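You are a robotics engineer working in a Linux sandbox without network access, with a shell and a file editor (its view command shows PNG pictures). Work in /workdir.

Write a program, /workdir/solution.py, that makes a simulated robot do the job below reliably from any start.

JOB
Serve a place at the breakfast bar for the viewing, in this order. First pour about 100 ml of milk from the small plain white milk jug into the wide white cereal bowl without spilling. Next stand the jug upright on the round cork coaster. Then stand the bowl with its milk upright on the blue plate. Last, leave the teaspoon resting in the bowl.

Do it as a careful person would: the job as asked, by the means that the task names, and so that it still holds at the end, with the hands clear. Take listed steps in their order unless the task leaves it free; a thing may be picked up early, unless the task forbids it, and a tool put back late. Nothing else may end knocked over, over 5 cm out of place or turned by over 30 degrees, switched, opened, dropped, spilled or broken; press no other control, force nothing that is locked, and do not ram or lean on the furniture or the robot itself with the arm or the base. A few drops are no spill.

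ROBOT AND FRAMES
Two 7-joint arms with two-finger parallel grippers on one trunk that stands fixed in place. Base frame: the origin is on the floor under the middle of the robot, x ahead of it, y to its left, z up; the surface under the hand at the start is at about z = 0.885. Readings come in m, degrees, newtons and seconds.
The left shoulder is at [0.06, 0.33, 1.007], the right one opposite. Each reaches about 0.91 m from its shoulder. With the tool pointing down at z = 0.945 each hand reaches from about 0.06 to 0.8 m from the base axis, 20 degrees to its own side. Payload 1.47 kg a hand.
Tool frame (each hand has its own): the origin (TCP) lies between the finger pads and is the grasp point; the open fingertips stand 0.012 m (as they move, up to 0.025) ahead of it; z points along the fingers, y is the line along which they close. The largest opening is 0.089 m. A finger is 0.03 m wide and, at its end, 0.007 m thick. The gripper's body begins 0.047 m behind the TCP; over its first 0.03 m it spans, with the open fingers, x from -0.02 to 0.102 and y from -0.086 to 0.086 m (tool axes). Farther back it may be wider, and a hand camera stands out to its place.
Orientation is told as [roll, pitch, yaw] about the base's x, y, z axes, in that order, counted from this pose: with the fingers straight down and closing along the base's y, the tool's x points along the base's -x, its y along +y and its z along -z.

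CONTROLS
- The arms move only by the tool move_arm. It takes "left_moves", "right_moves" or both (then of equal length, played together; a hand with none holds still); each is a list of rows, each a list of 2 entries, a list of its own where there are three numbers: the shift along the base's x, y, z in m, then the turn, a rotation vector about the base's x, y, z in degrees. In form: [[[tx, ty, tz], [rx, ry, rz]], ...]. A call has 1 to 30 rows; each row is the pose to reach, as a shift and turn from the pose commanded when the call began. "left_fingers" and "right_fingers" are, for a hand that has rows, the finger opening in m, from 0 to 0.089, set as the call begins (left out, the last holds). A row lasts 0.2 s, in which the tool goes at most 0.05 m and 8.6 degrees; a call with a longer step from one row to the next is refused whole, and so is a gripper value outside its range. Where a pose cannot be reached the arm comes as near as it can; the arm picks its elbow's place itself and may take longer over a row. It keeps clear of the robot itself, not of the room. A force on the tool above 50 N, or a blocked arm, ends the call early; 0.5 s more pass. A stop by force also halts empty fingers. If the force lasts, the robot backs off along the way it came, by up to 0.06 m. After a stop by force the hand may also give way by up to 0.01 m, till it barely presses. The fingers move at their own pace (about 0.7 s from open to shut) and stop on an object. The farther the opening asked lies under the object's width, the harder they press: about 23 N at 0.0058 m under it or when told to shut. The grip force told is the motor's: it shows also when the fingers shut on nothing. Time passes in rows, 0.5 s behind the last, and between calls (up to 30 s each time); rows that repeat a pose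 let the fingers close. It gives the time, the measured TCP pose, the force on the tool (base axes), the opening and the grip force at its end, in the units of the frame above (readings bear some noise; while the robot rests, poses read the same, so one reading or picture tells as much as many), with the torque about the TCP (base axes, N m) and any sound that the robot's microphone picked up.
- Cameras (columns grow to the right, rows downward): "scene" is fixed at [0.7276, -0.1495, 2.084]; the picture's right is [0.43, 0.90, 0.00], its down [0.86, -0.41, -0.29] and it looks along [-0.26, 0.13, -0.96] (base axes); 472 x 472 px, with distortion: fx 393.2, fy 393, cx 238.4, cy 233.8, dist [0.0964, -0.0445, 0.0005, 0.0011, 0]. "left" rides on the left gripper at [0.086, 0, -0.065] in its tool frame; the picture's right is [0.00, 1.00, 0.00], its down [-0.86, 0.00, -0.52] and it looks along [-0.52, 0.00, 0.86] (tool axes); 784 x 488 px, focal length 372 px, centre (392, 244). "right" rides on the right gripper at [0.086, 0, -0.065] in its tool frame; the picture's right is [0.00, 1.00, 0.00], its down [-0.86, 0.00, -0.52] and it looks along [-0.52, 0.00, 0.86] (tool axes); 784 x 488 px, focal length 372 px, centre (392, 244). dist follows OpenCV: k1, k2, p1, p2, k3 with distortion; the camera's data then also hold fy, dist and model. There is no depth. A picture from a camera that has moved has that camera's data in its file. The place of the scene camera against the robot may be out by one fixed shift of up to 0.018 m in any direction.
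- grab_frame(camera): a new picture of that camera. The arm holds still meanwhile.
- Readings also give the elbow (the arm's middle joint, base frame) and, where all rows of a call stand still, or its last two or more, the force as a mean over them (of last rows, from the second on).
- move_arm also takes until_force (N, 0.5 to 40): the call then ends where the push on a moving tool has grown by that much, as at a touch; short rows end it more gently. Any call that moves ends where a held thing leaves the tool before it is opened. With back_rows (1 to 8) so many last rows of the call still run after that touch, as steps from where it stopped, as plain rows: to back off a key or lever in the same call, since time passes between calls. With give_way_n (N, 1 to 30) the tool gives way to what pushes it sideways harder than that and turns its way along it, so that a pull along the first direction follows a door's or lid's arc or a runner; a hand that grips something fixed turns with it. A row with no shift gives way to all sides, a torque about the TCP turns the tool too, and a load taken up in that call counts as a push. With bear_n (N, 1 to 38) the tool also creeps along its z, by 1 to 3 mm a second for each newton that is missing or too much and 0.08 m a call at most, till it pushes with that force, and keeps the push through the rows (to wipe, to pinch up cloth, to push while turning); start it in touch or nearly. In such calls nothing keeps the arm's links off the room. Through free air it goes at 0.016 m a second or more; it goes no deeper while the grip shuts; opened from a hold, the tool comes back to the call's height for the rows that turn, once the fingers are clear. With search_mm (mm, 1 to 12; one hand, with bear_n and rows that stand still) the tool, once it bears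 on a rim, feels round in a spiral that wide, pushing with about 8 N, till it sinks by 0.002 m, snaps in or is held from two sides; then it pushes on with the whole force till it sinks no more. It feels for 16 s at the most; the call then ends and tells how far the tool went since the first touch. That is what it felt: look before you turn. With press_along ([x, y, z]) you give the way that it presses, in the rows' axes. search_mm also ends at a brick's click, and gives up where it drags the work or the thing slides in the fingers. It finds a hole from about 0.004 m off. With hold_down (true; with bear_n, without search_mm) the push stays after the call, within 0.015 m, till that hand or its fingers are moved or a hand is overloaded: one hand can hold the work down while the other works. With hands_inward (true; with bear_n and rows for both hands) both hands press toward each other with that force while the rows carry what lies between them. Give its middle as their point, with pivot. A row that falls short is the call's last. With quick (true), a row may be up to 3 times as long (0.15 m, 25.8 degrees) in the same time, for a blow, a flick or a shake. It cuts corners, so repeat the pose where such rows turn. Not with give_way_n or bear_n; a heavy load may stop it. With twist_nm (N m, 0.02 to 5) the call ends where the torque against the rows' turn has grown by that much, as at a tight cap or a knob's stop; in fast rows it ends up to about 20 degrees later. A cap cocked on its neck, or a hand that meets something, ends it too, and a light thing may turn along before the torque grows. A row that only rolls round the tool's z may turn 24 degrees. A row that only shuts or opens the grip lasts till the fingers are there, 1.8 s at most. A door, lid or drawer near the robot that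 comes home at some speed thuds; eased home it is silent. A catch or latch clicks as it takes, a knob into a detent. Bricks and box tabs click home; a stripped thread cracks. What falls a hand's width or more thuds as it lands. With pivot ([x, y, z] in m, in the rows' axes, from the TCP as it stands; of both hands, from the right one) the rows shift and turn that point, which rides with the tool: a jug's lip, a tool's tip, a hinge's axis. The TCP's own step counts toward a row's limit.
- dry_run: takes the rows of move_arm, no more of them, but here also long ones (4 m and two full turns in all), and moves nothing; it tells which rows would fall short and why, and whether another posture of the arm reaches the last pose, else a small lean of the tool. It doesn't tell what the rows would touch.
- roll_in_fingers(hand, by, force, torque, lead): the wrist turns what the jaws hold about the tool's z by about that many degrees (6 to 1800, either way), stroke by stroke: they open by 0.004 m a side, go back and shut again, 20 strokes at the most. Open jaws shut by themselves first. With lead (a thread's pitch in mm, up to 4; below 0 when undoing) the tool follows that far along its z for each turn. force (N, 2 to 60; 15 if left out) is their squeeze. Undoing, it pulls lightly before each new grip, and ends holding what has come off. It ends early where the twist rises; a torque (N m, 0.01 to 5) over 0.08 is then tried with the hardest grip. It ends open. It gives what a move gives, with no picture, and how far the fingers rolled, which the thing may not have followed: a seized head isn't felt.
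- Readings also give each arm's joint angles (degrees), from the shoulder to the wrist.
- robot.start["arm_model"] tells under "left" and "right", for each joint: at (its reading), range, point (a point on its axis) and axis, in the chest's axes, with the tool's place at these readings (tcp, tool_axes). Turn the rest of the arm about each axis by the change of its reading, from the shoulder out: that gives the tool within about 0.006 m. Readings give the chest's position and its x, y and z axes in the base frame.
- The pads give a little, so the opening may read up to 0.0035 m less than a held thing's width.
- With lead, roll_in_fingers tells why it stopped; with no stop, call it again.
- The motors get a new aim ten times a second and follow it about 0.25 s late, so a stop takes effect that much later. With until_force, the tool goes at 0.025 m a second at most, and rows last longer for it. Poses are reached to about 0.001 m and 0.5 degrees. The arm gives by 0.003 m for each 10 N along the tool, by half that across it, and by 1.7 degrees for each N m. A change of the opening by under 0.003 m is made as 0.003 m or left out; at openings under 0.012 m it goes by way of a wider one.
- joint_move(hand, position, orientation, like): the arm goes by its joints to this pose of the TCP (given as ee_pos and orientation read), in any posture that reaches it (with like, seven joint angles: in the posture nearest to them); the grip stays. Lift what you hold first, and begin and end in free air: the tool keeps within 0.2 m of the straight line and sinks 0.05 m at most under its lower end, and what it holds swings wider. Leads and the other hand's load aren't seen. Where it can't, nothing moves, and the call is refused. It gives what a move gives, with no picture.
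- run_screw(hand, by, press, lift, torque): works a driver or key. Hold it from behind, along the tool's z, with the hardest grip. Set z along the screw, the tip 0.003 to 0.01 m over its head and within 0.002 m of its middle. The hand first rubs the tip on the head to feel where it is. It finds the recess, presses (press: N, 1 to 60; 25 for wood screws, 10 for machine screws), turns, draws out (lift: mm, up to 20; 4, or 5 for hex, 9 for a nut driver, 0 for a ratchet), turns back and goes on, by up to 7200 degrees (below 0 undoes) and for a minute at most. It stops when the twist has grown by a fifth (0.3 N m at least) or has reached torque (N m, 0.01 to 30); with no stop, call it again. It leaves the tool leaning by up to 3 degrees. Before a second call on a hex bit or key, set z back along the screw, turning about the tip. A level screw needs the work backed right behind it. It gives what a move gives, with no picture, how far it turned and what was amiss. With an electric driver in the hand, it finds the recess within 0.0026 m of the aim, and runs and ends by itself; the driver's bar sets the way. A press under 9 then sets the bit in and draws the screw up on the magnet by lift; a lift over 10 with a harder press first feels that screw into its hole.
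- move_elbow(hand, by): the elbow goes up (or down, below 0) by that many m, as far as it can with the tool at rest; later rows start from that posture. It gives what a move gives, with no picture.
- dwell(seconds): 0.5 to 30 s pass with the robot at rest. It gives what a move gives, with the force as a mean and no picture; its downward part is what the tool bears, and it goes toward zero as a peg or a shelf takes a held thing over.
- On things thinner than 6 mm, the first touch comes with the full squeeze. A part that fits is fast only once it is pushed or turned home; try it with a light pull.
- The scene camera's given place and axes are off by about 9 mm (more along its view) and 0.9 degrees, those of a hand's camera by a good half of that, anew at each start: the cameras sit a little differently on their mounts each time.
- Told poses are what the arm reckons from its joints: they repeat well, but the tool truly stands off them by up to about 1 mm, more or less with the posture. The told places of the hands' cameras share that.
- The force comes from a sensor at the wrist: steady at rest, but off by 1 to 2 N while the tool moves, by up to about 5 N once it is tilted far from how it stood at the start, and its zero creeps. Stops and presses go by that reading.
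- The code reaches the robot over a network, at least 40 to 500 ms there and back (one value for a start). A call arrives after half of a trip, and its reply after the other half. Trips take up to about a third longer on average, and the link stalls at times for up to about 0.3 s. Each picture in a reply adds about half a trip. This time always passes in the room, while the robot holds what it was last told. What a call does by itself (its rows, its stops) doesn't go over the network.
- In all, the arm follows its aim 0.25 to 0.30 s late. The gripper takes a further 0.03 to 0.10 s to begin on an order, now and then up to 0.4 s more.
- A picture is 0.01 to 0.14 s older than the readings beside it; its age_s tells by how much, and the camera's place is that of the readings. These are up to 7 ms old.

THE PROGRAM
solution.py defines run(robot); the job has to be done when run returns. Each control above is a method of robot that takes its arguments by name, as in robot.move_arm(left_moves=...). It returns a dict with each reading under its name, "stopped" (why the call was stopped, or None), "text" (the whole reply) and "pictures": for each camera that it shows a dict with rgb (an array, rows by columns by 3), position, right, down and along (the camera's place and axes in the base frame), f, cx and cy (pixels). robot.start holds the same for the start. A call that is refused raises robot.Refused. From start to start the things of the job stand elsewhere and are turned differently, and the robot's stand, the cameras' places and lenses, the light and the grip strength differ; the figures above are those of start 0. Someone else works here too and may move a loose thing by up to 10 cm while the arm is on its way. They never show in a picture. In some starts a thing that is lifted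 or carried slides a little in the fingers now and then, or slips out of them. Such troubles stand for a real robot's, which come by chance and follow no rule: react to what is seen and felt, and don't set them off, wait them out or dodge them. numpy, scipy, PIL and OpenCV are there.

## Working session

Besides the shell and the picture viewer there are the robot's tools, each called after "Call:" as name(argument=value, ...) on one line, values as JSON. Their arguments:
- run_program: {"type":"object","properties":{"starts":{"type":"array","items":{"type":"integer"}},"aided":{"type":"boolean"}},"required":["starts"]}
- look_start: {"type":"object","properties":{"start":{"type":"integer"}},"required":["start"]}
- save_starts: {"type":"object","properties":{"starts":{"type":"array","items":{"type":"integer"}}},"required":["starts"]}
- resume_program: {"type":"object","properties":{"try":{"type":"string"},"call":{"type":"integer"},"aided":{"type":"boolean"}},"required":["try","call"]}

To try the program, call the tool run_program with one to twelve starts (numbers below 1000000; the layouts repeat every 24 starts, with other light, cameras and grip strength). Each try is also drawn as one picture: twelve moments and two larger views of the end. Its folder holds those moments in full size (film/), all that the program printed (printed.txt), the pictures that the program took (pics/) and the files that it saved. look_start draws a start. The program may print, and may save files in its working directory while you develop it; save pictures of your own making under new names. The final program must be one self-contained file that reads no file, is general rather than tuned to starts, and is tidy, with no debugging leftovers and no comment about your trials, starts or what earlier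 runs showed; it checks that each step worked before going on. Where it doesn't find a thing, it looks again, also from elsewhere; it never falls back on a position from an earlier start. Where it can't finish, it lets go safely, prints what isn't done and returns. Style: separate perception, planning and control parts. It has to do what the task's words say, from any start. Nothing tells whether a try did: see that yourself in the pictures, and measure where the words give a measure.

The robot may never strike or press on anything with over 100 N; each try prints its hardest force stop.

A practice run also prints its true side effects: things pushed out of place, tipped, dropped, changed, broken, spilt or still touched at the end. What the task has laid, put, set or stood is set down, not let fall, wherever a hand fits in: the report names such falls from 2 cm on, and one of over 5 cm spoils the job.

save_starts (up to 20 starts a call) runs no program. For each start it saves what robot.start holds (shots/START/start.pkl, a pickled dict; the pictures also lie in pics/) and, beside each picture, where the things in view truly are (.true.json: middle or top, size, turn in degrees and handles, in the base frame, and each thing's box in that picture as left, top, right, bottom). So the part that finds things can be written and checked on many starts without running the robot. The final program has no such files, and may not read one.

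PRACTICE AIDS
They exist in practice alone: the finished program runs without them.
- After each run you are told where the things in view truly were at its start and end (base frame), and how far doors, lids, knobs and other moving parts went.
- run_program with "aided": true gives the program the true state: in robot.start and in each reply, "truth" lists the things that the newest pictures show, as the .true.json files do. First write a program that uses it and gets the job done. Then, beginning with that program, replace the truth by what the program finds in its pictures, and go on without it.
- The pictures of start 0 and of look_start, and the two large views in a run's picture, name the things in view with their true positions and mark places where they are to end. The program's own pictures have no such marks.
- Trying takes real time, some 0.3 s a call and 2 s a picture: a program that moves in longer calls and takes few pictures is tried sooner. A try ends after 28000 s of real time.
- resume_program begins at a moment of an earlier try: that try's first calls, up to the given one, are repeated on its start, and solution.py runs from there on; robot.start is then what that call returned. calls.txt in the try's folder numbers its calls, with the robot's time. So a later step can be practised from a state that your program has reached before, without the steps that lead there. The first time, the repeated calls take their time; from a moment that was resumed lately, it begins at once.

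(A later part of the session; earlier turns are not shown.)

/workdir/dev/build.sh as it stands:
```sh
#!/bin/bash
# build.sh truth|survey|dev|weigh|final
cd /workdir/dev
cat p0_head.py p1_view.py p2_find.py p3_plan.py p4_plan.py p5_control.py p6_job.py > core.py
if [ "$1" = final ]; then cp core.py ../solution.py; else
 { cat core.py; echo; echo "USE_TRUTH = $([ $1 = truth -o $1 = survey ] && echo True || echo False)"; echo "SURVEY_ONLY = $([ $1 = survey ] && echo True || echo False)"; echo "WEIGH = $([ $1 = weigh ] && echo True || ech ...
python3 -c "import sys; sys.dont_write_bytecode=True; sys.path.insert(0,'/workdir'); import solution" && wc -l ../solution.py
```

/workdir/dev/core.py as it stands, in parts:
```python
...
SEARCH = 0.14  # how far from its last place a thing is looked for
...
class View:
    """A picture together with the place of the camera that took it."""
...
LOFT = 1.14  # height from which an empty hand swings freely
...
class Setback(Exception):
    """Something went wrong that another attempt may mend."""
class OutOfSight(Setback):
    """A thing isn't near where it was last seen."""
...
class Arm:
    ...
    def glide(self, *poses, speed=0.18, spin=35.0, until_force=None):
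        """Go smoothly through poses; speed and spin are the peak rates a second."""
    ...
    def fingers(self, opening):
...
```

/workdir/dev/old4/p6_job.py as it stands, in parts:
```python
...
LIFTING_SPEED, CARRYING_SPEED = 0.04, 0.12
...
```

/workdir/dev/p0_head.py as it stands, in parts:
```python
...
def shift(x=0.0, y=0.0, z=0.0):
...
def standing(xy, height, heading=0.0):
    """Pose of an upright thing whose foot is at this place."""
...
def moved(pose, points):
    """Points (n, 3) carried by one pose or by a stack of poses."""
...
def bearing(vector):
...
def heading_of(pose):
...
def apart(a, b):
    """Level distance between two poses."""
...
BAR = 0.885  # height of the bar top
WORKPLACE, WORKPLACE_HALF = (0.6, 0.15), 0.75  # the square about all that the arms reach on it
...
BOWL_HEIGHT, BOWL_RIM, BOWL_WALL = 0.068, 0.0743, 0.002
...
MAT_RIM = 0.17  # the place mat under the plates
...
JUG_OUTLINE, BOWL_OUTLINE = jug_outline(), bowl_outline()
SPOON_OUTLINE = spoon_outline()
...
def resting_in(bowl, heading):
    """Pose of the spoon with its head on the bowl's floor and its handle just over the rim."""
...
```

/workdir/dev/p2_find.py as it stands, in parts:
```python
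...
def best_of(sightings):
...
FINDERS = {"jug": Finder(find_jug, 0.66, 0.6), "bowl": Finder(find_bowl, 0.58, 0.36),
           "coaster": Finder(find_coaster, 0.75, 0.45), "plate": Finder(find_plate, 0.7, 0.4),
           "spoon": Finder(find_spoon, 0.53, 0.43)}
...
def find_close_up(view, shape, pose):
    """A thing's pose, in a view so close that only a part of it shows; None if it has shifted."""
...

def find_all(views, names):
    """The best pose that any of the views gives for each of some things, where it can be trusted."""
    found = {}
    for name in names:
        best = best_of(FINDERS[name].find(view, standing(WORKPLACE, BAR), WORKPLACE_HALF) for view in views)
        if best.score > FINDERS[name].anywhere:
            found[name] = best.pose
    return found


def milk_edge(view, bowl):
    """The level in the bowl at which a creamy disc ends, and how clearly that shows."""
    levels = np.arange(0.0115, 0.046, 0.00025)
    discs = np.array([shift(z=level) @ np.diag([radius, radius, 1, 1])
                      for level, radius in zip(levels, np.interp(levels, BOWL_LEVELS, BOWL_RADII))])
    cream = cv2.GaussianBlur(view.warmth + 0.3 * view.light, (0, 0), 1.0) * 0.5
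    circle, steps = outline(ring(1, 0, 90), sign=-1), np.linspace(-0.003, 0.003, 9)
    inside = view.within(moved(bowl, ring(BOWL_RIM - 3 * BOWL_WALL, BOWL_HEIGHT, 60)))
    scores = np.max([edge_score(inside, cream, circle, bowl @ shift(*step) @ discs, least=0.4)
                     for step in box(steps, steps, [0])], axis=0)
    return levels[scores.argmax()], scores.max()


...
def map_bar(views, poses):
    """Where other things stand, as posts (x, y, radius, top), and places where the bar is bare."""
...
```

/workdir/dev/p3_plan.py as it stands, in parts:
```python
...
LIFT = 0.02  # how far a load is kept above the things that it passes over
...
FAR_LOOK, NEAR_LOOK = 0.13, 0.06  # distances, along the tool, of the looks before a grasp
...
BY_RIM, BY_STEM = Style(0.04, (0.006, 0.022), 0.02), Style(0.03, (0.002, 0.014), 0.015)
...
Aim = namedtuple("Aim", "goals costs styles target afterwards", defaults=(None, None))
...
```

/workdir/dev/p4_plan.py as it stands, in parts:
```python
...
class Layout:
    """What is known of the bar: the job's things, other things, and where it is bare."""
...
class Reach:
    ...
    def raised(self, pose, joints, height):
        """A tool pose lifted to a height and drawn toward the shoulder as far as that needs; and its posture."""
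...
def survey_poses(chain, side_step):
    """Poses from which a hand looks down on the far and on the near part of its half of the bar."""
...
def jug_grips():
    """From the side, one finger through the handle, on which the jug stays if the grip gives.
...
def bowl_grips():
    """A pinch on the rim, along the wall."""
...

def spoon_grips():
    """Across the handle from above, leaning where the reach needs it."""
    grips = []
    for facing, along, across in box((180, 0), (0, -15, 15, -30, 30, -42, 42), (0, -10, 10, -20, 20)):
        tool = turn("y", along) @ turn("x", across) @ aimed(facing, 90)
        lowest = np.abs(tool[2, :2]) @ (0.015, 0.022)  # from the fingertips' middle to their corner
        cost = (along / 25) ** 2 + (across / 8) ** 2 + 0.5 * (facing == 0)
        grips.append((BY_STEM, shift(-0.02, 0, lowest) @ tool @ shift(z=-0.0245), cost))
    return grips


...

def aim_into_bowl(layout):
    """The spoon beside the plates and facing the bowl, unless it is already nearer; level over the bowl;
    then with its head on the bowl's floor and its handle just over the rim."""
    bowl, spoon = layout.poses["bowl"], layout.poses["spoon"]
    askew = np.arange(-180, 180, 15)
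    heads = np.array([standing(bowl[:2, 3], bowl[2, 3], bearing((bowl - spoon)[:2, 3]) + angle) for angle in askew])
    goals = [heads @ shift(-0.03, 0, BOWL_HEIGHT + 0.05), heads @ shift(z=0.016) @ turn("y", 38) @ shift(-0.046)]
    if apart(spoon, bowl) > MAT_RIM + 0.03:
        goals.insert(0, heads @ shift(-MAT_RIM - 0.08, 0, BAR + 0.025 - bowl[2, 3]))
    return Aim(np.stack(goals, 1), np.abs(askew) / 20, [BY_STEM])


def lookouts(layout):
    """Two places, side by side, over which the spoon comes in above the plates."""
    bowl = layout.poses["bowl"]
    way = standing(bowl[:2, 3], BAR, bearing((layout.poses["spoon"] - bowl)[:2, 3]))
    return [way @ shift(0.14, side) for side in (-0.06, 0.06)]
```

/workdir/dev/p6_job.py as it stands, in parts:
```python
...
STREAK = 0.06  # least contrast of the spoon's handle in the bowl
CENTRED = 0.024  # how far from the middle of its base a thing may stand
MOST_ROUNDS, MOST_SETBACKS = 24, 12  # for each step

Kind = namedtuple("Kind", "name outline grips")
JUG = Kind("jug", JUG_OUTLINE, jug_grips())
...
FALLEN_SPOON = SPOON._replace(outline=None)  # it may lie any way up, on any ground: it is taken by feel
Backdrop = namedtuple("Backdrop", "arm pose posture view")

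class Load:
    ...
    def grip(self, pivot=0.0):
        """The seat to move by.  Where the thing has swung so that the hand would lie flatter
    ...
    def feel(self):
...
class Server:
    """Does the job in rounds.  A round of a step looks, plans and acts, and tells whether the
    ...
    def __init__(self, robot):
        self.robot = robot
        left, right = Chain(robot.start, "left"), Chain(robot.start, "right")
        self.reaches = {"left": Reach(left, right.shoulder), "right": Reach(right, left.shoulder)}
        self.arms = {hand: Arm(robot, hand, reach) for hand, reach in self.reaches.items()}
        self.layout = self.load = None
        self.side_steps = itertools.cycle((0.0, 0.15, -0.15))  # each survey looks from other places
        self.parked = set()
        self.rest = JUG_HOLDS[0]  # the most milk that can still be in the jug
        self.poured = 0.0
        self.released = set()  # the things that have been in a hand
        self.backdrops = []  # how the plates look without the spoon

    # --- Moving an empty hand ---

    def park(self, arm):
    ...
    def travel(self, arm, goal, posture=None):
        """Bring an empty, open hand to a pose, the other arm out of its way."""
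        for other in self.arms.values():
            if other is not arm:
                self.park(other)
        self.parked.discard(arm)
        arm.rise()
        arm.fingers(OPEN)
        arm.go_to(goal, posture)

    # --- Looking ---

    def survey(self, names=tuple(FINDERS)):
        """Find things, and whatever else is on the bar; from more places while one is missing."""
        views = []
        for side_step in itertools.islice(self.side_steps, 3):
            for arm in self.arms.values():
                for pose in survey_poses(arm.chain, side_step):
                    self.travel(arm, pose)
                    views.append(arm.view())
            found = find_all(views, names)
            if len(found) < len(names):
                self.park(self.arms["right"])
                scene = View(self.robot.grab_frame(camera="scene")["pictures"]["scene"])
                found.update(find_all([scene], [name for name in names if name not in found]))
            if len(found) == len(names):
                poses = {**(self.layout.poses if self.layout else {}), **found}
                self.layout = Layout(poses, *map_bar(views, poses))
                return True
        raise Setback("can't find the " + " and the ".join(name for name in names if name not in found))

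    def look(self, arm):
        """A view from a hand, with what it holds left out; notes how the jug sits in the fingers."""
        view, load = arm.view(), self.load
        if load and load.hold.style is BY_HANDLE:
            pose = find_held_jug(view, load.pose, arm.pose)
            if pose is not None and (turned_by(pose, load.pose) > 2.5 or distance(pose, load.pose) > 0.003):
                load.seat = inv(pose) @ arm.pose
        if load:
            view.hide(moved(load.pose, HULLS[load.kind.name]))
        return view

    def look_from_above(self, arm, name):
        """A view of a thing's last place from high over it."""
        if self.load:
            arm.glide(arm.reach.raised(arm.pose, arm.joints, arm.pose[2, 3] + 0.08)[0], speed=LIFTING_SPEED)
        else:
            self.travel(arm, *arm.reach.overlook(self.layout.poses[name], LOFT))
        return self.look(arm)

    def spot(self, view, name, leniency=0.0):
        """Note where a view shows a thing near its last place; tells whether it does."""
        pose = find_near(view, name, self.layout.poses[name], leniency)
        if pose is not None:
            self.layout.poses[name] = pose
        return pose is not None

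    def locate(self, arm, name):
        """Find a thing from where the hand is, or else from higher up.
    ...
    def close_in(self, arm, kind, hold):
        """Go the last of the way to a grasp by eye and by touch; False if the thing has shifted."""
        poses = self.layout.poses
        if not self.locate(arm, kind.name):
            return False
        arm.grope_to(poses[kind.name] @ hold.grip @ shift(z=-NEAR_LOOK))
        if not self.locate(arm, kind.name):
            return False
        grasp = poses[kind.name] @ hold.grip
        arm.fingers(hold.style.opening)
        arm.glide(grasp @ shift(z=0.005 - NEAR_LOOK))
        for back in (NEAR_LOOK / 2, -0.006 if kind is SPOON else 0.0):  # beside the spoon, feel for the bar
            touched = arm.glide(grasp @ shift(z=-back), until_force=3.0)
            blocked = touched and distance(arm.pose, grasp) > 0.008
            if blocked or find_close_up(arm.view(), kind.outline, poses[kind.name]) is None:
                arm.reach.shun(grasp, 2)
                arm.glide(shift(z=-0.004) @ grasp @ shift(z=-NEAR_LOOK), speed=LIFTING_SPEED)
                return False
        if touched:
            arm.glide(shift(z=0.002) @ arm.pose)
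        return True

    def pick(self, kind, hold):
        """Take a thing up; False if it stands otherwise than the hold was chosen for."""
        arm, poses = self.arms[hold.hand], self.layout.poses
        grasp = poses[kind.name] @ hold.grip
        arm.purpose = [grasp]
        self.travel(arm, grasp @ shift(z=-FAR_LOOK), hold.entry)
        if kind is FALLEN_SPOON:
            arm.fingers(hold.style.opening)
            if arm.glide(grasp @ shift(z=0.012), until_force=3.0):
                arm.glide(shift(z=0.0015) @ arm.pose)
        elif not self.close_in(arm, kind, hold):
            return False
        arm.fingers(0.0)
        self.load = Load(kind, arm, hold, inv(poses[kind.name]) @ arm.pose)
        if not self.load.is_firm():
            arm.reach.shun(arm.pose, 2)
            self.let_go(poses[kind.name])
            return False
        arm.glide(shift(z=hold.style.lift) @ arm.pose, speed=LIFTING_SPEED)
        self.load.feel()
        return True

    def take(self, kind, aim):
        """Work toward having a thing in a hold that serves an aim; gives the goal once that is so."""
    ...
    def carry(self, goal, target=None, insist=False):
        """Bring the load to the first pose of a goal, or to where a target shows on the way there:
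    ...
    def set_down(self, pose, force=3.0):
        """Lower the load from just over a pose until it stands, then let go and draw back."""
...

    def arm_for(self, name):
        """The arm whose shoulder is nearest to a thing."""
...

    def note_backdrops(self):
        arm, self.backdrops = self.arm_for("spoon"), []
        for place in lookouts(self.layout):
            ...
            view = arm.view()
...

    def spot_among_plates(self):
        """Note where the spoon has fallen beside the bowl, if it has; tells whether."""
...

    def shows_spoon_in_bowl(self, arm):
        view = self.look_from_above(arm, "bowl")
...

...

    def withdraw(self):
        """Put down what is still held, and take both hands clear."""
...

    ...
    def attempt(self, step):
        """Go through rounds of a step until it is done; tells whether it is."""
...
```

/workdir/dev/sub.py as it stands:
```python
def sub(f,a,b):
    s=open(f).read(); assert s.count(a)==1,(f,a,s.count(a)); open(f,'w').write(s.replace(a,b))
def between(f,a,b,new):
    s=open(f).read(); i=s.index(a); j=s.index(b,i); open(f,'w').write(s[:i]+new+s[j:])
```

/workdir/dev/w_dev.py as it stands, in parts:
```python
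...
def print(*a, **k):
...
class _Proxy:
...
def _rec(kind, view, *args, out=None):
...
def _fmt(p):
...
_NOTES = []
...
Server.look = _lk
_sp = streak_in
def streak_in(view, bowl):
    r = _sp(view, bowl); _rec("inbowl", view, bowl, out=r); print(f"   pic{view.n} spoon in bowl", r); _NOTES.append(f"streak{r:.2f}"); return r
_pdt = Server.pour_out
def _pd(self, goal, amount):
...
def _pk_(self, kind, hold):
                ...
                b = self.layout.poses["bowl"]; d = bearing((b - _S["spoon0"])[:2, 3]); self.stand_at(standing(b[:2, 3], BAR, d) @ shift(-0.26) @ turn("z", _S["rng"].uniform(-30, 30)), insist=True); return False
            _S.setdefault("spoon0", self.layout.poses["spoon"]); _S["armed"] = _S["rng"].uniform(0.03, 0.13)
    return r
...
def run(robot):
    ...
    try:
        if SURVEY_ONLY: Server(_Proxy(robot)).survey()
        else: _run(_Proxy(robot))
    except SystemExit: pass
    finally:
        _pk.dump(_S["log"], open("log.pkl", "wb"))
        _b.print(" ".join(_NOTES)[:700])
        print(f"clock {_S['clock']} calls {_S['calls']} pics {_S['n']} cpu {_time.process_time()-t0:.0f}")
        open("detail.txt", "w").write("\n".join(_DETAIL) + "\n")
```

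```bash
cd /workdir/dev; export OMP_NUM_THREADS=1 OPENBLAS_NUM_THREADS=1; python - <<'E'
from sub import *
between('p4_plan.py','def aim_into_bowl(layout):','def lookouts(layout):','''def aim_into_bowl(layout):
    """The spoon beside the plates and facing the bowl, unless it is already nearer; level and just
    over the bowl; then resting in it."""
    bowl, spoon = layout.poses["bowl"], layout.poses["spoon"]
    askew = np.arange(-180, 180, 15)
    headings = bearing((bowl - spoon)[:2, 3]) + askew
    heads = np.array([standing(bowl[:2, 3], bowl[2, 3], heading) for heading in headings])
    goals = [heads @ shift(-0.03, 0, BOWL_HEIGHT + LIFT), [resting_in(bowl, heading) for heading in headings]]
    if apart(spoon, bowl) > MAT_RIM + 0.03:
        goals.insert(0, heads @ shift(-MAT_RIM - 0.08, 0, BAR + 0.025 - bowl[2, 3]))
    return Aim(np.stack(goals, 1), np.abs(askew) / 20, [BY_STEM])


''')
between('p2_find.py','def find_all(views, names):','def milk_edge(view, bowl):','''def find_anywhere(views, name):
    """The best sighting of a thing in any of some views."""
    return best_of(FINDERS[name].find(view, standing(WORKPLACE, BAR), WORKPLACE_HALF) for view in views)


''')
f='p6_job.py'
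between(f,'Kind = namedtuple(','Backdrop = namedtuple(','''# A thing to take: its outline, or None to take it by feel alone; its grips; and how far beyond
# a grip the fingers go to feel for the ground.
Kind = namedtuple("Kind", "name outline grips beyond")
JUG = Kind("jug", JUG_OUTLINE, jug_grips(), 0.0)
BOWL = Kind("bowl", BOWL_OUTLINE, bowl_grips(), 0.0)
SPOON = Kind("spoon", SPOON_OUTLINE, spoon_grips(), 0.006)
FALLEN_SPOON = SPOON._replace(outline=None, beyond=0.012)  # any way up, on any ground
SUNKEN_SPOON = SPOON._replace(outline=None, beyond=0.002)  # fallen into the bowl
''')
sub(f,"MOST_ROUNDS, MOST_SETBACKS = 24, 12  # for each step\n","MOST_ROUNDS, MOST_SETBACKS = 24, 12  # for each step\nMOST_DIPS = 3  # attempts to take the spoon up from the bowl\n")
sub(f,"""        self.backdrops = []  # how the plates look without the spoon
""","""        self.backdrops = []  # how the plates look without the spoon
        self.dips = 0
""")
between(f,'    def survey(self, names=tuple(FINDERS)):','    def look(self, arm):','''    def search(self, name, views):
        """A thing's pose from some views; in doubt from a closer one or from the scene camera.  Or None."""
        finder, best = FINDERS[name], find_anywhere(views, name)
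        if finder.nearby - 0.05 < best.score < finder.anywhere:
            best = finder.find(self.overlook(self.arm_for(best.pose), best.pose), best.pose, SEARCH)
        if best.score < finder.anywhere:
            self.park(self.arms["right"])
            best = find_anywhere([View(self.robot.grab_frame(camera="scene")["pictures"]["scene"])], name)
        return best.pose if best.score >= finder.anywhere else None

    def survey(self, names=tuple(FINDERS)):
        """Find things, and whatever else is on the bar; from more places while one is missing."""
        views, poses = [], dict(self.layout.poses if self.layout else {})
        for side_step in itertools.islice(self.side_steps, 3):
            known = len(views)
            for arm in self.arms.values():
                for pose in survey_poses(arm.chain, side_step):
                    self.travel(arm, pose)
                    views.append(arm.view())
            poses.update({name: self.search(name, views[known:]) for name in names})
            names = [name for name in names if poses[name] is None]
            if not names:
                self.layout = Layout(poses, *map_bar(views, poses))
                return True
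        raise Setback("can't find the " + " and the ".join(names))

''')
sub(f,'''    # --- Looking ---

''','''    def arm_for(self, pose):
        """The arm whose shoulder is nearest to a place."""
        return min(self.arms.values(), key=lambda arm: apart(pose, shift(*arm.chain.shoulder)))

    # --- Looking ---

    def overlook(self, arm, pose):
        """A view from an empty hand high over a place."""
        self.travel(arm, *arm.reach.overlook(pose, LOFT))
        return self.look(arm)

''')
between(f,'    def look_from_above(self, arm, name):','    def spot(self, view','''    def look_from_above(self, arm, name):
        """A view of a thing's last place from higher up."""
        if not self.load:
            return self.overlook(arm, self.layout.poses[name])
        arm.glide(arm.reach.raised(arm.pose, arm.joints, arm.pose[2, 3] + 0.08)[0], speed=LIFTING_SPEED)
        return self.look(arm)

''')
sub(f,"        for back in (NEAR_LOOK / 2, -0.006 if kind is SPOON else 0.0):  # beside the spoon, feel for the bar\n","        for back in (NEAR_LOOK / 2, -kind.beyond):\n")
sub(f,"""        if kind is FALLEN_SPOON:
            arm.fingers(hold.style.opening)
            if arm.glide(grasp @ shift(z=0.012), until_force=3.0):""","""        if kind.outline is None:
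            arm.fingers(hold.style.opening)
            if arm.glide(grasp @ shift(z=kind.beyond), until_force=3.0):""")
between(f,'    def arm_for(self, name):','    def note_backdrops','')
sub(f,'arm, self.backdrops = self.arm_for("spoon"), []','arm, self.backdrops = self.arm_for(self.layout.poses["spoon"]), []')
between(f,'    def shows_spoon_in_bowl(self, arm):','    def withdraw(self):','''    def spot_in_bowl(self, arm):
        """Note how the spoon rests in the bowl, if it does; tells whether."""
        poses, view = self.layout.poses, self.look_from_above(arm, "bowl")
        if not self.spot(view, "bowl"):
            raise OutOfSight("bowl")
        sighting = find_spoon_in(view, poses["bowl"])
        if sighting.score > STREAK:
            poses["spoon"] = sighting.pose
        return sighting.score > STREAK

    def find_lost_spoon(self):
        """Find the spoon that has left the hand; gives the kind of thing that it now is to take."""
        poses = self.layout.poses
        if apart(poses["spoon"], poses["bowl"]) < MAT_RIM + 0.1:
            if self.spot_among_plates():
                return FALLEN_SPOON
            if self.spot_in_bowl(self.arm_for(poses["bowl"])):
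                return SUNKEN_SPOON
        view = self.look_from_above(self.arm_for(poses["spoon"]), "spoon")
        if not self.spot(view, "spoon", leniency=0.05):  # it may have rolled over
            raise OutOfSight("spoon")
        return FALLEN_SPOON

    def leave_spoon(self):
        """Lay the spoon in the bowl; if it has fallen in, take it up and lay it down properly."""
        kind = self.find_lost_spoon() if "spoon" in self.released and not self.load else SPOON
        if kind is SUNKEN_SPOON:
            self.dips += 1
            if self.dips > MOST_DIPS:
                return True
        goal = self.take(kind, aim_into_bowl(self.layout))
        if goal is None:
            return False
        arm = self.load.arm
        if kind is not SUNKEN_SPOON:
            for leg in range(len(goal) - 1):
                self.carry(goal[leg:])
            if find_close_up(self.look(arm), BOWL_OUTLINE, self.layout.poses["bowl"]) is None:
                if not self.locate(arm, "bowl"):
                    return False
        arm.glide(shift(z=0.015) @ goal[-1] @ self.load.grip())
        self.load.feel()
        self.set_down(goal[-1], force=1.5)
        return self.spot_in_bowl(arm)

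''')
w='w_dev.py'
between(w,'_sp = streak_in','_pdt = Server.pour_out','''_sp = find_spoon_in
def find_spoon_in(view, bowl):
    r = _sp(view, bowl); _rec("inbowl", view, bowl, out=r.score); print(f"   pic{view.n} spoon in bowl", r.score, _fmt(r.pose)); _NOTES.append(f"streak{r.score:.2f}"); return r
''')
sub(w,'''        if SURVEY_ONLY: Server(_Proxy(robot)).survey()
''','''        if SURVEY_ONLY: Server(_Proxy(robot)).survey()
        elif RESUME:
            sv = Server(_Proxy(robot)); e = [e for e in _pk.load(open(f"/workdir/runs/{RESUME}/log.pkl", "rb")) if e["kind"] == "plan"][-1]
            sv.layout = Layout(e["poses"], e["clutter"], e["bare"]); sv.parked.add(sv.arms["right"]); sv.released.add("spoon"); sv.layout.poses["spoon"] = sv.layout.poses["bowl"]
            sv.spot_among_plates = lambda: False
            arm = sv.arms["left"]; arm.glide(shift(z=0.05) @ arm.pose)
            print("Done" if sv.attempt(sv.leave_spoon) and sv.attempt(sv.withdraw) else "Not done")
''')
sub('build.sh','cat w_dev.py;','echo "RESUME = \'$([ $1 = resume ] && echo $2)\'"; cat w_dev.py;')
E
./build.sh resume 043_start131
```

```text
2286 ../solution.py
```

Call:
resume_program(try="043_start131", call=183, aided=true)

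```text
start 131: the program ran to its end; ended at 517 s after 35 calls; force stops 0; side effects: none; picture: runs/045_start131/film.png
truly, at the start (base frame, m): milk jug middle [0.819, -0.227, 0.935], turned 11.0 degrees; cereal bowl middle [0.304, -0.471, 0.919], turned -113.0 degrees; coaster middle [0.657, -0.291, 0.888], turned -115.0 degrees; side plate middle [0.35, -0.135, 0.903], turned -90.0 degrees; teaspoon middle [0.307, 0.294, 0.892], turned 108.0 degrees; dinner plate middle [0.35, -0.135, 0.899], turned -90.0 degrees; round place mat middle [0.35, -0.135, 0.886], turned -90.0 degrees; teacup middle [0.595, 0.1, 0.92], turned -110.0 degrees
truly, at the end (base frame, m): milk jug middle [0.671, -0.306, 0.941], turned -56.0 degrees; cereal bowl middle [0.355, -0.129, 0.932], turned -41.0 degrees; coaster middle [0.657, -0.291, 0.888], turned -115.0 degrees; side plate middle [0.35, -0.135, 0.903], turned -90.0 degrees; teaspoon middle [0.355, -0.102, 0.946], turned -106.0 degrees
Done
streak0.31 nopick streak0.33 pick3 streak0.26
clock 516.5 calls 35 pics 3 cpu 3
```

```bash
cd /workdir; cat runs/045_start131/detail.txt; ls runs/045_start131/pics; cd dev; python - <<'E'
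from ds import *
for e in pickle.load(open('../runs/045_start131/log.pkl','rb')):
    if e['kind']=='plan': b=e['poses']['bowl']; s=e['poses']['spoon']; print('plan',b[:3,3])
    if e['kind']=='move' and e['hand']=='left' and 'b' in dir():
        F=standing(b[:2,3],b[2,3],heading_of(s)); p=inv(F)@e['p1']; g=inv(F)@e['poses'][-1]
        print(e['call'],p[:3,3],g[:3,3],p[:3,2],p[:3,1].round(2),e['force'])
    if e['kind']=='inbowl': print(e['truth']['teaspoon'],e['truth']['cereal bowl']['centre'],e['truth']['cereal bowl']['yaw'])
E
```

```text
   [5] pic1 bowl:  (0.3525,-0.1369,0.900) h0 s0.91 d2 err [ 1.5 -0.9  1.9] 0
   pic1 spoon in bowl 0.31413996 (0.3676,-0.1039,0.944) h-115
[5] t=447 PLAN spoon right pitch 75 skew 0 cost 1.0 goal (0.3650,-0.1096,0.988) h-115
   [11] shut gap 0.0000 force 22.2 F [0.1, -2.1, 2.7] z 0.9816
   [18] pic2 bowl:  (0.3566,-0.1305,0.901) h0 s0.90 d8 err [ 1.6 -1.5  2.6] 0
   pic2 spoon in bowl 0.3327356 (0.3592,-0.0943,0.945) h-94
[18] t=477 PLAN spoon right pitch 90 skew 180 cost 0.7 goal (0.3588,-0.1005,0.989) h-94
   [24] shut gap 0.0028 force 23.9 F [-0.4, -1.5, 0.5] z 0.9750
   [27] release spoon dz -0.4 gap 0.0028
   [34] pic3 bowl:  (0.3562,-0.1301,0.901) h0 s0.94 d1 err [ 1.2 -1.1  2.9] 0
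   pic3 spoon in bowl 0.25736195 (0.3573,-0.0939,0.945) h-92
Done
clock 516.5 calls 35 pics 3 cpu 3
224_right.json
224_right.png
238_right.json
238_right.png
255_right.json
255_right.png
{'name': 'teaspoon', 'centre': [0.362, -0.107, 0.946], 'size': [0.14, 0.029, 0.014], 'yaw': -118.0, 'tilt': 37, 'foot_top_z': [0.898, 0.993], 'handles': [[0.37, -0.093, 0.956]]} [0.351, -0.136, 0.932] -53.0
plan [ 0.3525 -0.1369  0.8999]
{'name': 'teaspoon', 'centre': [0.351, -0.1, 0.945], 'size': [0.14, 0.029, 0.014], 'yaw': -103.0, 'tilt': 34, 'foot_top_z': [0.9, 0.99], 'handles': [[0.354, -0.084, 0.956]]} [0.355, -0.129, 0.932] -41.0
plan [ 0.3566 -0.1305  0.9006]
{'name': 'teaspoon', 'centre': [0.355, -0.102, 0.946], 'size': [0.14, 0.029, 0.014], 'yaw': -106.0, 'tilt': 90, 'foot_top_z': [0.898, 0.993], 'handles': [[0.359, -0.086, 0.955]]} [0.355, -0.129, 0.932] -41.0
```

```bash
cd /workdir/dev; python - <<'E'
from ds import *
for e in pickle.load(open('../runs/045_start131/log.pkl','rb')):
    if e['kind']=='plan': b=e['poses']['bowl']; s=e['poses']['spoon']; print('plan',b[:3,3])
    if e['kind']=='move' and 'b' in dir():
        F=standing(b[:2,3],b[2,3],heading_of(s)); p=inv(F)@e['p1']; g=inv(F)@e['poses'][-1]
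        c=moved(p,box((-.015,.015),(.022,),(.0245,)))
        print(e['call'],p[:3,3],g[:3,3],p[:3,2].round(2),e['force'],c[:,[0,2]].round(3).tolist())
E
```

```text
plan [ 0.3525 -0.1369  0.8999]
7 [0.0105 0.0006 0.202 ] [0.0107 0.     0.2019] [-0.39  0.   -0.92] [0.0, -1.3, 0.4] [[0.015, 0.174], [-0.013, 0.185]]
10 [-0.0408 -0.0006  0.0794] [-0.0408  0.      0.0804] [-0.39 -0.   -0.92] [0.2, -0.5, -0.1] [[-0.037, 0.051], [-0.064, 0.063]]
13 [-0.017  -0.0003  0.1352] [-0.0169 -0.0002  0.1366] [-0.4  -0.   -0.92] [0.2, -1.1, 0.3] [[-0.013, 0.107], [-0.04, 0.119]]
15 [-0.0053 -0.0001  0.1953] [-0.0051 -0.0002  0.1951] [-0.39 -0.01 -0.92] [0.2, -1.2, 0.1] [[-0.001, 0.167], [-0.029, 0.179]]
16 [-0.0052 -0.0008  0.2395] [-0.0053 -0.0001  0.2401] [-0.39 -0.01 -0.92] [0.6, -1.0, 0.4] [[-0.001, 0.211], [-0.029, 0.223]]
plan [ 0.3566 -0.1305  0.9006]
20 [ 0.043  -0.0003  0.1781] [0.0431 0.     0.1784] [-0.62  0.   -0.79] [0.0, -1.4, 0.4] [[0.04, 0.15], [0.016, 0.168]]
23 [-0.0383  0.0002  0.0747] [-0.0382  0.      0.0744] [-0.62  0.   -0.79] [-0.4, -1.3, 0.0] [[-0.041, 0.046], [-0.065, 0.065]]
25 [-0.038  -0.0004  0.09  ] [-0.038   0.0001  0.0894] [-0.62  0.01 -0.79] [-0.3, -1.3, -0.1] [[-0.041, 0.062], [-0.065, 0.08]]
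26 [-0.0381  0.0007  0.0885] [-0.038   0.0001  0.0894] [-0.62  0.   -0.79] [-0.3, -1.3, -0.2] [[-0.041, 0.06], [-0.065, 0.078]]
27 [-0.0376  0.0011  0.074 ] [-0.038   0.0001  0.0594] [-0.62  0.01 -0.79] [-0.1, -1.6, 0.8] [[-0.041, 0.046], [-0.064, 0.064]]
29 [-0.001  -0.0004  0.1216] [-0.0002 -0.0001  0.1211] [-0.62  0.01 -0.79] [-0.2, -1.2, 0.0] [[-0.004, 0.093], [-0.028, 0.112]]
31 [ 0.0183 -0.0004  0.1817] [ 0.0176 -0.0004  0.1814] [-0.62  0.01 -0.79] [0.0, -1.3, 0.5] [[0.015, 0.153], [-0.008, 0.172]]
32 [ 0.0178 -0.0004  0.2392] [ 0.0183 -0.0004  0.2394] [-0.62  0.01 -0.79] [-0.1, -1.4, 0.2] [[0.015, 0.211], [-0.009, 0.229]]
```

```bash
cd /workdir/dev; export OMP_NUM_THREADS=1 OPENBLAS_NUM_THREADS=1; python - <<'E'
from sub import *
sub('p4_plan.py','''def spoon_grips():
    """Across the handle from above, leaning where the reach needs it."""''','''def spoon_grips(place):
    """Across the handle from above, at a place along the spoon, leaning where the reach needs it."""''')
sub('p4_plan.py','shift(-0.02, 0, lowest)','shift(place, 0, lowest)')
sub('p6_job.py','spoon_grips(), 0.006)','spoon_grips(-0.02), 0.006)')
sub('p6_job.py','SUNKEN_SPOON = SPOON._replace(outline=None, beyond=0.002)  # fallen into the bowl','SUNKEN_SPOON = Kind("spoon", None, spoon_grips(-0.006), 0.007)  # fallen into the bowl')
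sub('t_plan.py','spoon_grips()','spoon_grips(-0.02)')
E
./build.sh resume 043_start131
```

```text
2286 ../solution.py
```

Call:
resume_program(try="043_start131", call=183, aided=true)

```text
start 131: the program ran to its end; ended at 485 s after 22 calls; force stops 0; side effects: none; picture: runs/046_start131/film.png
truly, at the start (base frame, m): milk jug middle [0.819, -0.227, 0.935], turned 11.0 degrees; cereal bowl middle [0.304, -0.471, 0.919], turned -113.0 degrees; coaster middle [0.657, -0.291, 0.888], turned -115.0 degrees; side plate middle [0.35, -0.135, 0.903], turned -90.0 degrees; teaspoon middle [0.307, 0.294, 0.892], turned 108.0 degrees; dinner plate middle [0.35, -0.135, 0.899], turned -90.0 degrees; round place mat middle [0.35, -0.135, 0.886], turned -90.0 degrees; teacup middle [0.595, 0.1, 0.92], turned -110.0 degrees
truly, at the end (base frame, m): milk jug middle [0.671, -0.306, 0.941], turned -56.0 degrees; cereal bowl middle [0.351, -0.136, 0.932], turned -53.0 degrees; coaster middle [0.657, -0.291, 0.888], turned -115.0 degrees; side plate middle [0.35, -0.135, 0.903], turned -90.0 degrees; teaspoon middle [0.364, -0.108, 0.945], turned -114.0 degrees
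Done
streak0.33 pick7 streak0.32
clock 485.2 calls 22 pics 2 cpu 2
```

```bash
cd /workdir/dev; sed -i 's/uniform(0.03, 0.13)/uniform(0.035, 0.085)/' w_dev.py; ./build.sh drop 1
```

```text
2286 ../solution.py
```

Call:
run_program(starts=[132,133,134,135,136,137], aided=true)

```text
start 132: the program ran to its end; ended at 182 s after 88 calls; force stops 0; side effects: none; picture: runs/047_start132/film.png
truly, at the start (base frame, m): milk jug middle [0.708, -0.124, 0.935], turned -116.0 degrees; cereal bowl middle [0.374, -0.151, 0.919], turned 52.0 degrees; coaster middle [0.782, -0.435, 0.888], turned -139.0 degrees; side plate middle [0.576, 0.081, 0.903], turned -135.0 degrees; teaspoon middle [0.731, 0.365, 0.892], turned -27.0 degrees; dinner plate middle [0.576, 0.081, 0.899], turned -135.0 degrees; round place mat middle [0.576, 0.081, 0.886], turned -135.0 degrees
truly, at the end (base frame, m): milk jug middle [0.708, -0.124, 0.935], turned -116.0 degrees; cereal bowl middle [0.576, 0.081, 0.932], turned 82.0 degrees; coaster middle [0.782, -0.435, 0.888], turned -139.0 degrees; side plate middle [0.576, 0.081, 0.903], turned -135.0 degrees; teaspoon middle [0.583, 0.116, 0.947], turned -104.0 degrees
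Setback: forced: left the tool
Done, with about 0 ml of milk in the bowl
pick8 DROP fallenNone streak0.23 pick7 streak0.30
clock 181.8 calls 88 pics 20 cpu 26

start 133: the program crashed; ended at 36 s after 13 calls; force stops 0; side effects: none; picture: runs/047_start133/film.png
truly, at the start (base frame, m): milk jug middle [0.759, 0.05, 0.935], turned 161.0 degrees; cereal bowl middle [0.505, -0.202, 0.919], turned -145.0 degrees; coaster middle [0.848, -0.086, 0.888], turned -89.0 degrees; side plate middle [0.4, 0.115, 0.903], turned -90.0 degrees; teaspoon middle [0.332, 0.421, 0.892], turned -176.0 degrees; dinner plate middle [0.4, 0.115, 0.899], turned -90.0 degrees; round place mat middle [0.4, 0.115, 0.886], turned -90.0 degrees
truly, at the end (base frame, m): milk jug middle [0.759, 0.05, 0.935], turned 161.0 degrees; cereal bowl middle [0.505, -0.202, 0.919], turned -145.0 degrees; coaster middle [0.848, -0.086, 0.888], turned -89.0 degrees; side plate middle [0.4, 0.115, 0.903], turned -90.0 degrees; teaspoon middle [0.332, 0.421, 0.892], turned -176.0 degrees; teacup middle [0.645, 0.35, 0.92], turned -110.0 degrees; dinner plate middle [0.4, 0.115, 0.899], turned -90.0 degrees; round place mat middle [0.4, 0.115, 0.886], turned -90.0 degrees; teacup middle [0.645, 0.56, 0.92], turned 110.0 degrees

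clock 36.3 calls 13 pics 5 cpu 14
Traceback (most recent call last):
  File "solution.py", line 2280, in run
    else: _run(_Proxy(robot))
          ~~~~^^^^^^^^^^^^^^^
  File "solution.py", line 1992, in run
    while steps and server.attempt(steps[0][1]):
                    ~~~~~~~~~~~~~~^^^^^^^^^^^^^
  File "solution.py", line 1974, in attempt
    if step():
       ~~~~^^
  File "solution.py", line 1593, in survey
    poses.update({name: self.search(name, views[known:]) for name in names})
                        ~~~~~~~~~~~^^^^^^^^^^^^^^^^^^^^^
  File "solution.py", line 1578, in search
    best = finder.find(self.overlook(self.arm_for(best.pose), best.pose), best.pose, SEARCH)
                       ~~~~~~~~~~~~~^^^^^^^^^^^^^^^^^^^^^^^^^^^^^^^^^^^^
  File "solution.py", line 1572, in overlook
    return self.look(arm)
           ~~~~~~~~~^^^^^
  File "solution.py", line 2130, in _lk
    _rec("look", v, dict(self.layout.poses), self.load and self.load.pose, arm.pose)
                         ^^^^^^^^^^^^^^^^^
AttributeError: 'NoneType' object has no attribute 'poses'

start 134: the program ran to its end; ended at 176 s after 91 calls; force stops 0; side effects: none; picture: runs/047_start134/film.png
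truly, at the start (base frame, m): milk jug middle [0.828, 0.071, 0.935], turned -179.0 degrees; cereal bowl middle [0.647, -0.409, 0.919], turned -103.0 degrees; coaster middle [0.764, -0.068, 0.888], turned -19.0 degrees; side plate middle [0.45, 0.015, 0.903], turned -90.0 degrees; teaspoon middle [0.362, 0.427, 0.892], turned 133.0 degrees; round place mat middle [0.45, 0.705, 0.887], turned -90.0 degrees; teacup middle [0.695, 0.46, 0.92], turned 110.0 degrees; tap lever middle [0.74, 0.594, 0.966], turned to 0.0 degrees (shut 0.0, open 50.0); washing-up liquid pump middle [0.688, 0.78, 1.043], slid to -0.0 (shut 0.0, open 0.013); dinner plate middle [0.45, 0.015, 0.899], turned -90.0 degrees; round place mat middle [0.45, 0.015, 0.886], turned -90.0 degrees; washing-up liquid bottle middle [0.675, 0.78, 0.946], turned -90.0 degrees
truly, at the end (base frame, m): milk jug middle [0.828, 0.071, 0.935], turned -179.0 degrees; cereal bowl middle [0.448, 0.016, 0.932], turned -43.0 degrees; coaster middle [0.764, -0.068, 0.888], turned -19.0 degrees; side plate middle [0.45, 0.015, 0.903], turned -90.0 degrees; teaspoon middle [0.444, 0.048, 0.946], turned -86.0 degrees
truly, parts that move: tap lever turns from 0 (shut) to 50 (open) degrees: 0 at the start, 0 to 0 on the way, 0 at the end; washing-up liquid pump slides from 0 (shut) to 13 (open) mm: -0 at the start, -0 to -0 on the way, -0 at the end
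Setback: forced: left the tool
Done, with about 0 ml of milk in the bowl
pick8 DROP fallenNone streak0.26 pick7 streak0.37
clock 176.3 calls 91 pics 20 cpu 25

start 135: the program ran to its end; ended at 175 s after 89 calls; force stops 0; side effects: none; picture: runs/047_start135/film.png
truly, at the start (base frame, m): milk jug middle [0.604, 0.252, 0.935], turned 17.0 degrees; cereal bowl middle [0.383, -0.05, 0.919], turned 173.0 degrees; coaster middle [0.831, -0.007, 0.888], turned -39.0 degrees; side plate middle [0.35, 0.365, 0.903], turned -90.0 degrees; teaspoon middle [0.413, 0.776, 0.892], turned -9.0 degrees; dinner plate middle [0.35, 0.365, 0.899], turned -90.0 degrees; round place mat middle [0.35, 0.365, 0.886], turned -90.0 degrees
truly, at the end (base frame, m): milk jug middle [0.604, 0.252, 0.935], turned 17.0 degrees; cereal bowl middle [0.35, 0.365, 0.932], turned -141.0 degrees; coaster middle [0.831, -0.007, 0.888], turned -39.0 degrees; side plate middle [0.35, 0.365, 0.903], turned -90.0 degrees; teaspoon middle [0.362, 0.406, 0.949], turned -99.0 degrees
truly, parts that move: tap lever turns from 0 (shut) to 50 (open) degrees: 0 at the start, 0 to 0 on the way, 0 at the end
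Setback: forced: left the tool
Done, with about 0 ml of milk in the bowl
pick8 DROP fallenNone streak0.49 pick6 streak0.61
clock 175.1 calls 89 pics 20 cpu 26

start 136: the program ran to its end; ended at 180 s after 90 calls; force stops 0; side effects: none; picture: runs/047_start136/film.png
truly, at the start (base frame, m): milk jug middle [0.806, 0.098, 0.935], turned -7.0 degrees; cereal bowl middle [0.385, -0.228, 0.919], turned 63.0 degrees; coaster middle [0.797, -0.139, 0.888], turned -139.0 degrees; side plate middle [0.45, 0.115, 0.903], turned -90.0 degrees; teaspoon middle [0.441, 0.41, 0.892], turned 27.0 degrees; dinner plate middle [0.45, 0.115, 0.899], turned -90.0 degrees; round place mat middle [0.45, 0.115, 0.886], turned -90.0 degrees
truly, at the end (base frame, m): milk jug middle [0.806, 0.098, 0.935], turned -7.0 degrees; cereal bowl middle [0.446, 0.114, 0.932], turned 77.0 degrees; coaster middle [0.797, -0.139, 0.888], turned -139.0 degrees; side plate middle [0.45, 0.115, 0.903], turned -90.0 degrees; teaspoon middle [0.431, 0.169, 0.955], turned -69.0 degrees
truly, parts that move: tap lever turns from 0 (shut) to 50 (open) degrees: 0 at the start, 0 to 0 on the way, 0 at the end
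Setback: forced: left the tool
Done, with about 0 ml of milk in the bowl
pick8 DROP fallenNone streak0.23 pick8 streak0.29
clock 179.5 calls 90 pics 20 cpu 27

start 137: the program ran to its end; ended at 179 s after 89 calls; force stops 0; side effects: none; picture: runs/047_start137/film.png
truly, at the start (base frame, m): milk jug middle [0.764, 0.198, 0.935], turned 153.0 degrees; cereal bowl middle [0.289, -0.095, 0.919], turned -101.0 degrees; coaster middle [0.853, -0.045, 0.888], turned -56.0 degrees; side plate middle [0.35, 0.165, 0.903], turned -90.0 degrees; teaspoon middle [0.302, 0.398, 0.892], turned 179.0 degrees; round place mat middle [0.35, 0.855, 0.887], turned -90.0 degrees; teacup middle [0.595, 0.61, 0.92], turned 110.0 degrees; tap lever middle [0.64, 0.745, 0.966], turned to 0.0 degrees (shut 0.0, open 50.0); washing-up liquid pump middle [0.588, 0.93, 1.043], slid to -0.0 (shut 0.0, open 0.013); dinner plate middle [0.35, 0.165, 0.899], turned -90.0 degrees; teacup middle [0.595, 0.4, 0.92], turned -110.0 degrees
truly, at the end (base frame, m): milk jug middle [0.764, 0.198, 0.935], turned 153.0 degrees; cereal bowl middle [0.35, 0.164, 0.932], turned -86.0 degrees; coaster middle [0.853, -0.045, 0.888], turned -56.0 degrees; side plate middle [0.35, 0.165, 0.903], turned -90.0 degrees; teaspoon middle [0.339, 0.208, 0.95], turned -79.0 degrees
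truly, parts that move: tap lever turns from 0 (shut) to 50 (open) degrees: 0 at the start, 0 to 0 on the way, 0 at the end; washing-up liquid pump slides from 0 (shut) to 13 (open) mm: -0 at the start, -0 to -0 on the way, -0 at the end
Setback: forced: left the tool
Done, with about 0 ml of milk in the bowl
pick8 DROP fallenNone streak0.27 pick6 streak0.37
clock 178.6 calls 89 pics 20 cpu 25
```

```bash
cd /workdir/dev; sed -i 's/_rec("look", v, dict(self.layout.poses), /_rec("look", v, dict(self.layout.poses if self.layout else {}), /' w_dev.py; ./build.sh dev
```

```text
2286 ../solution.py
```

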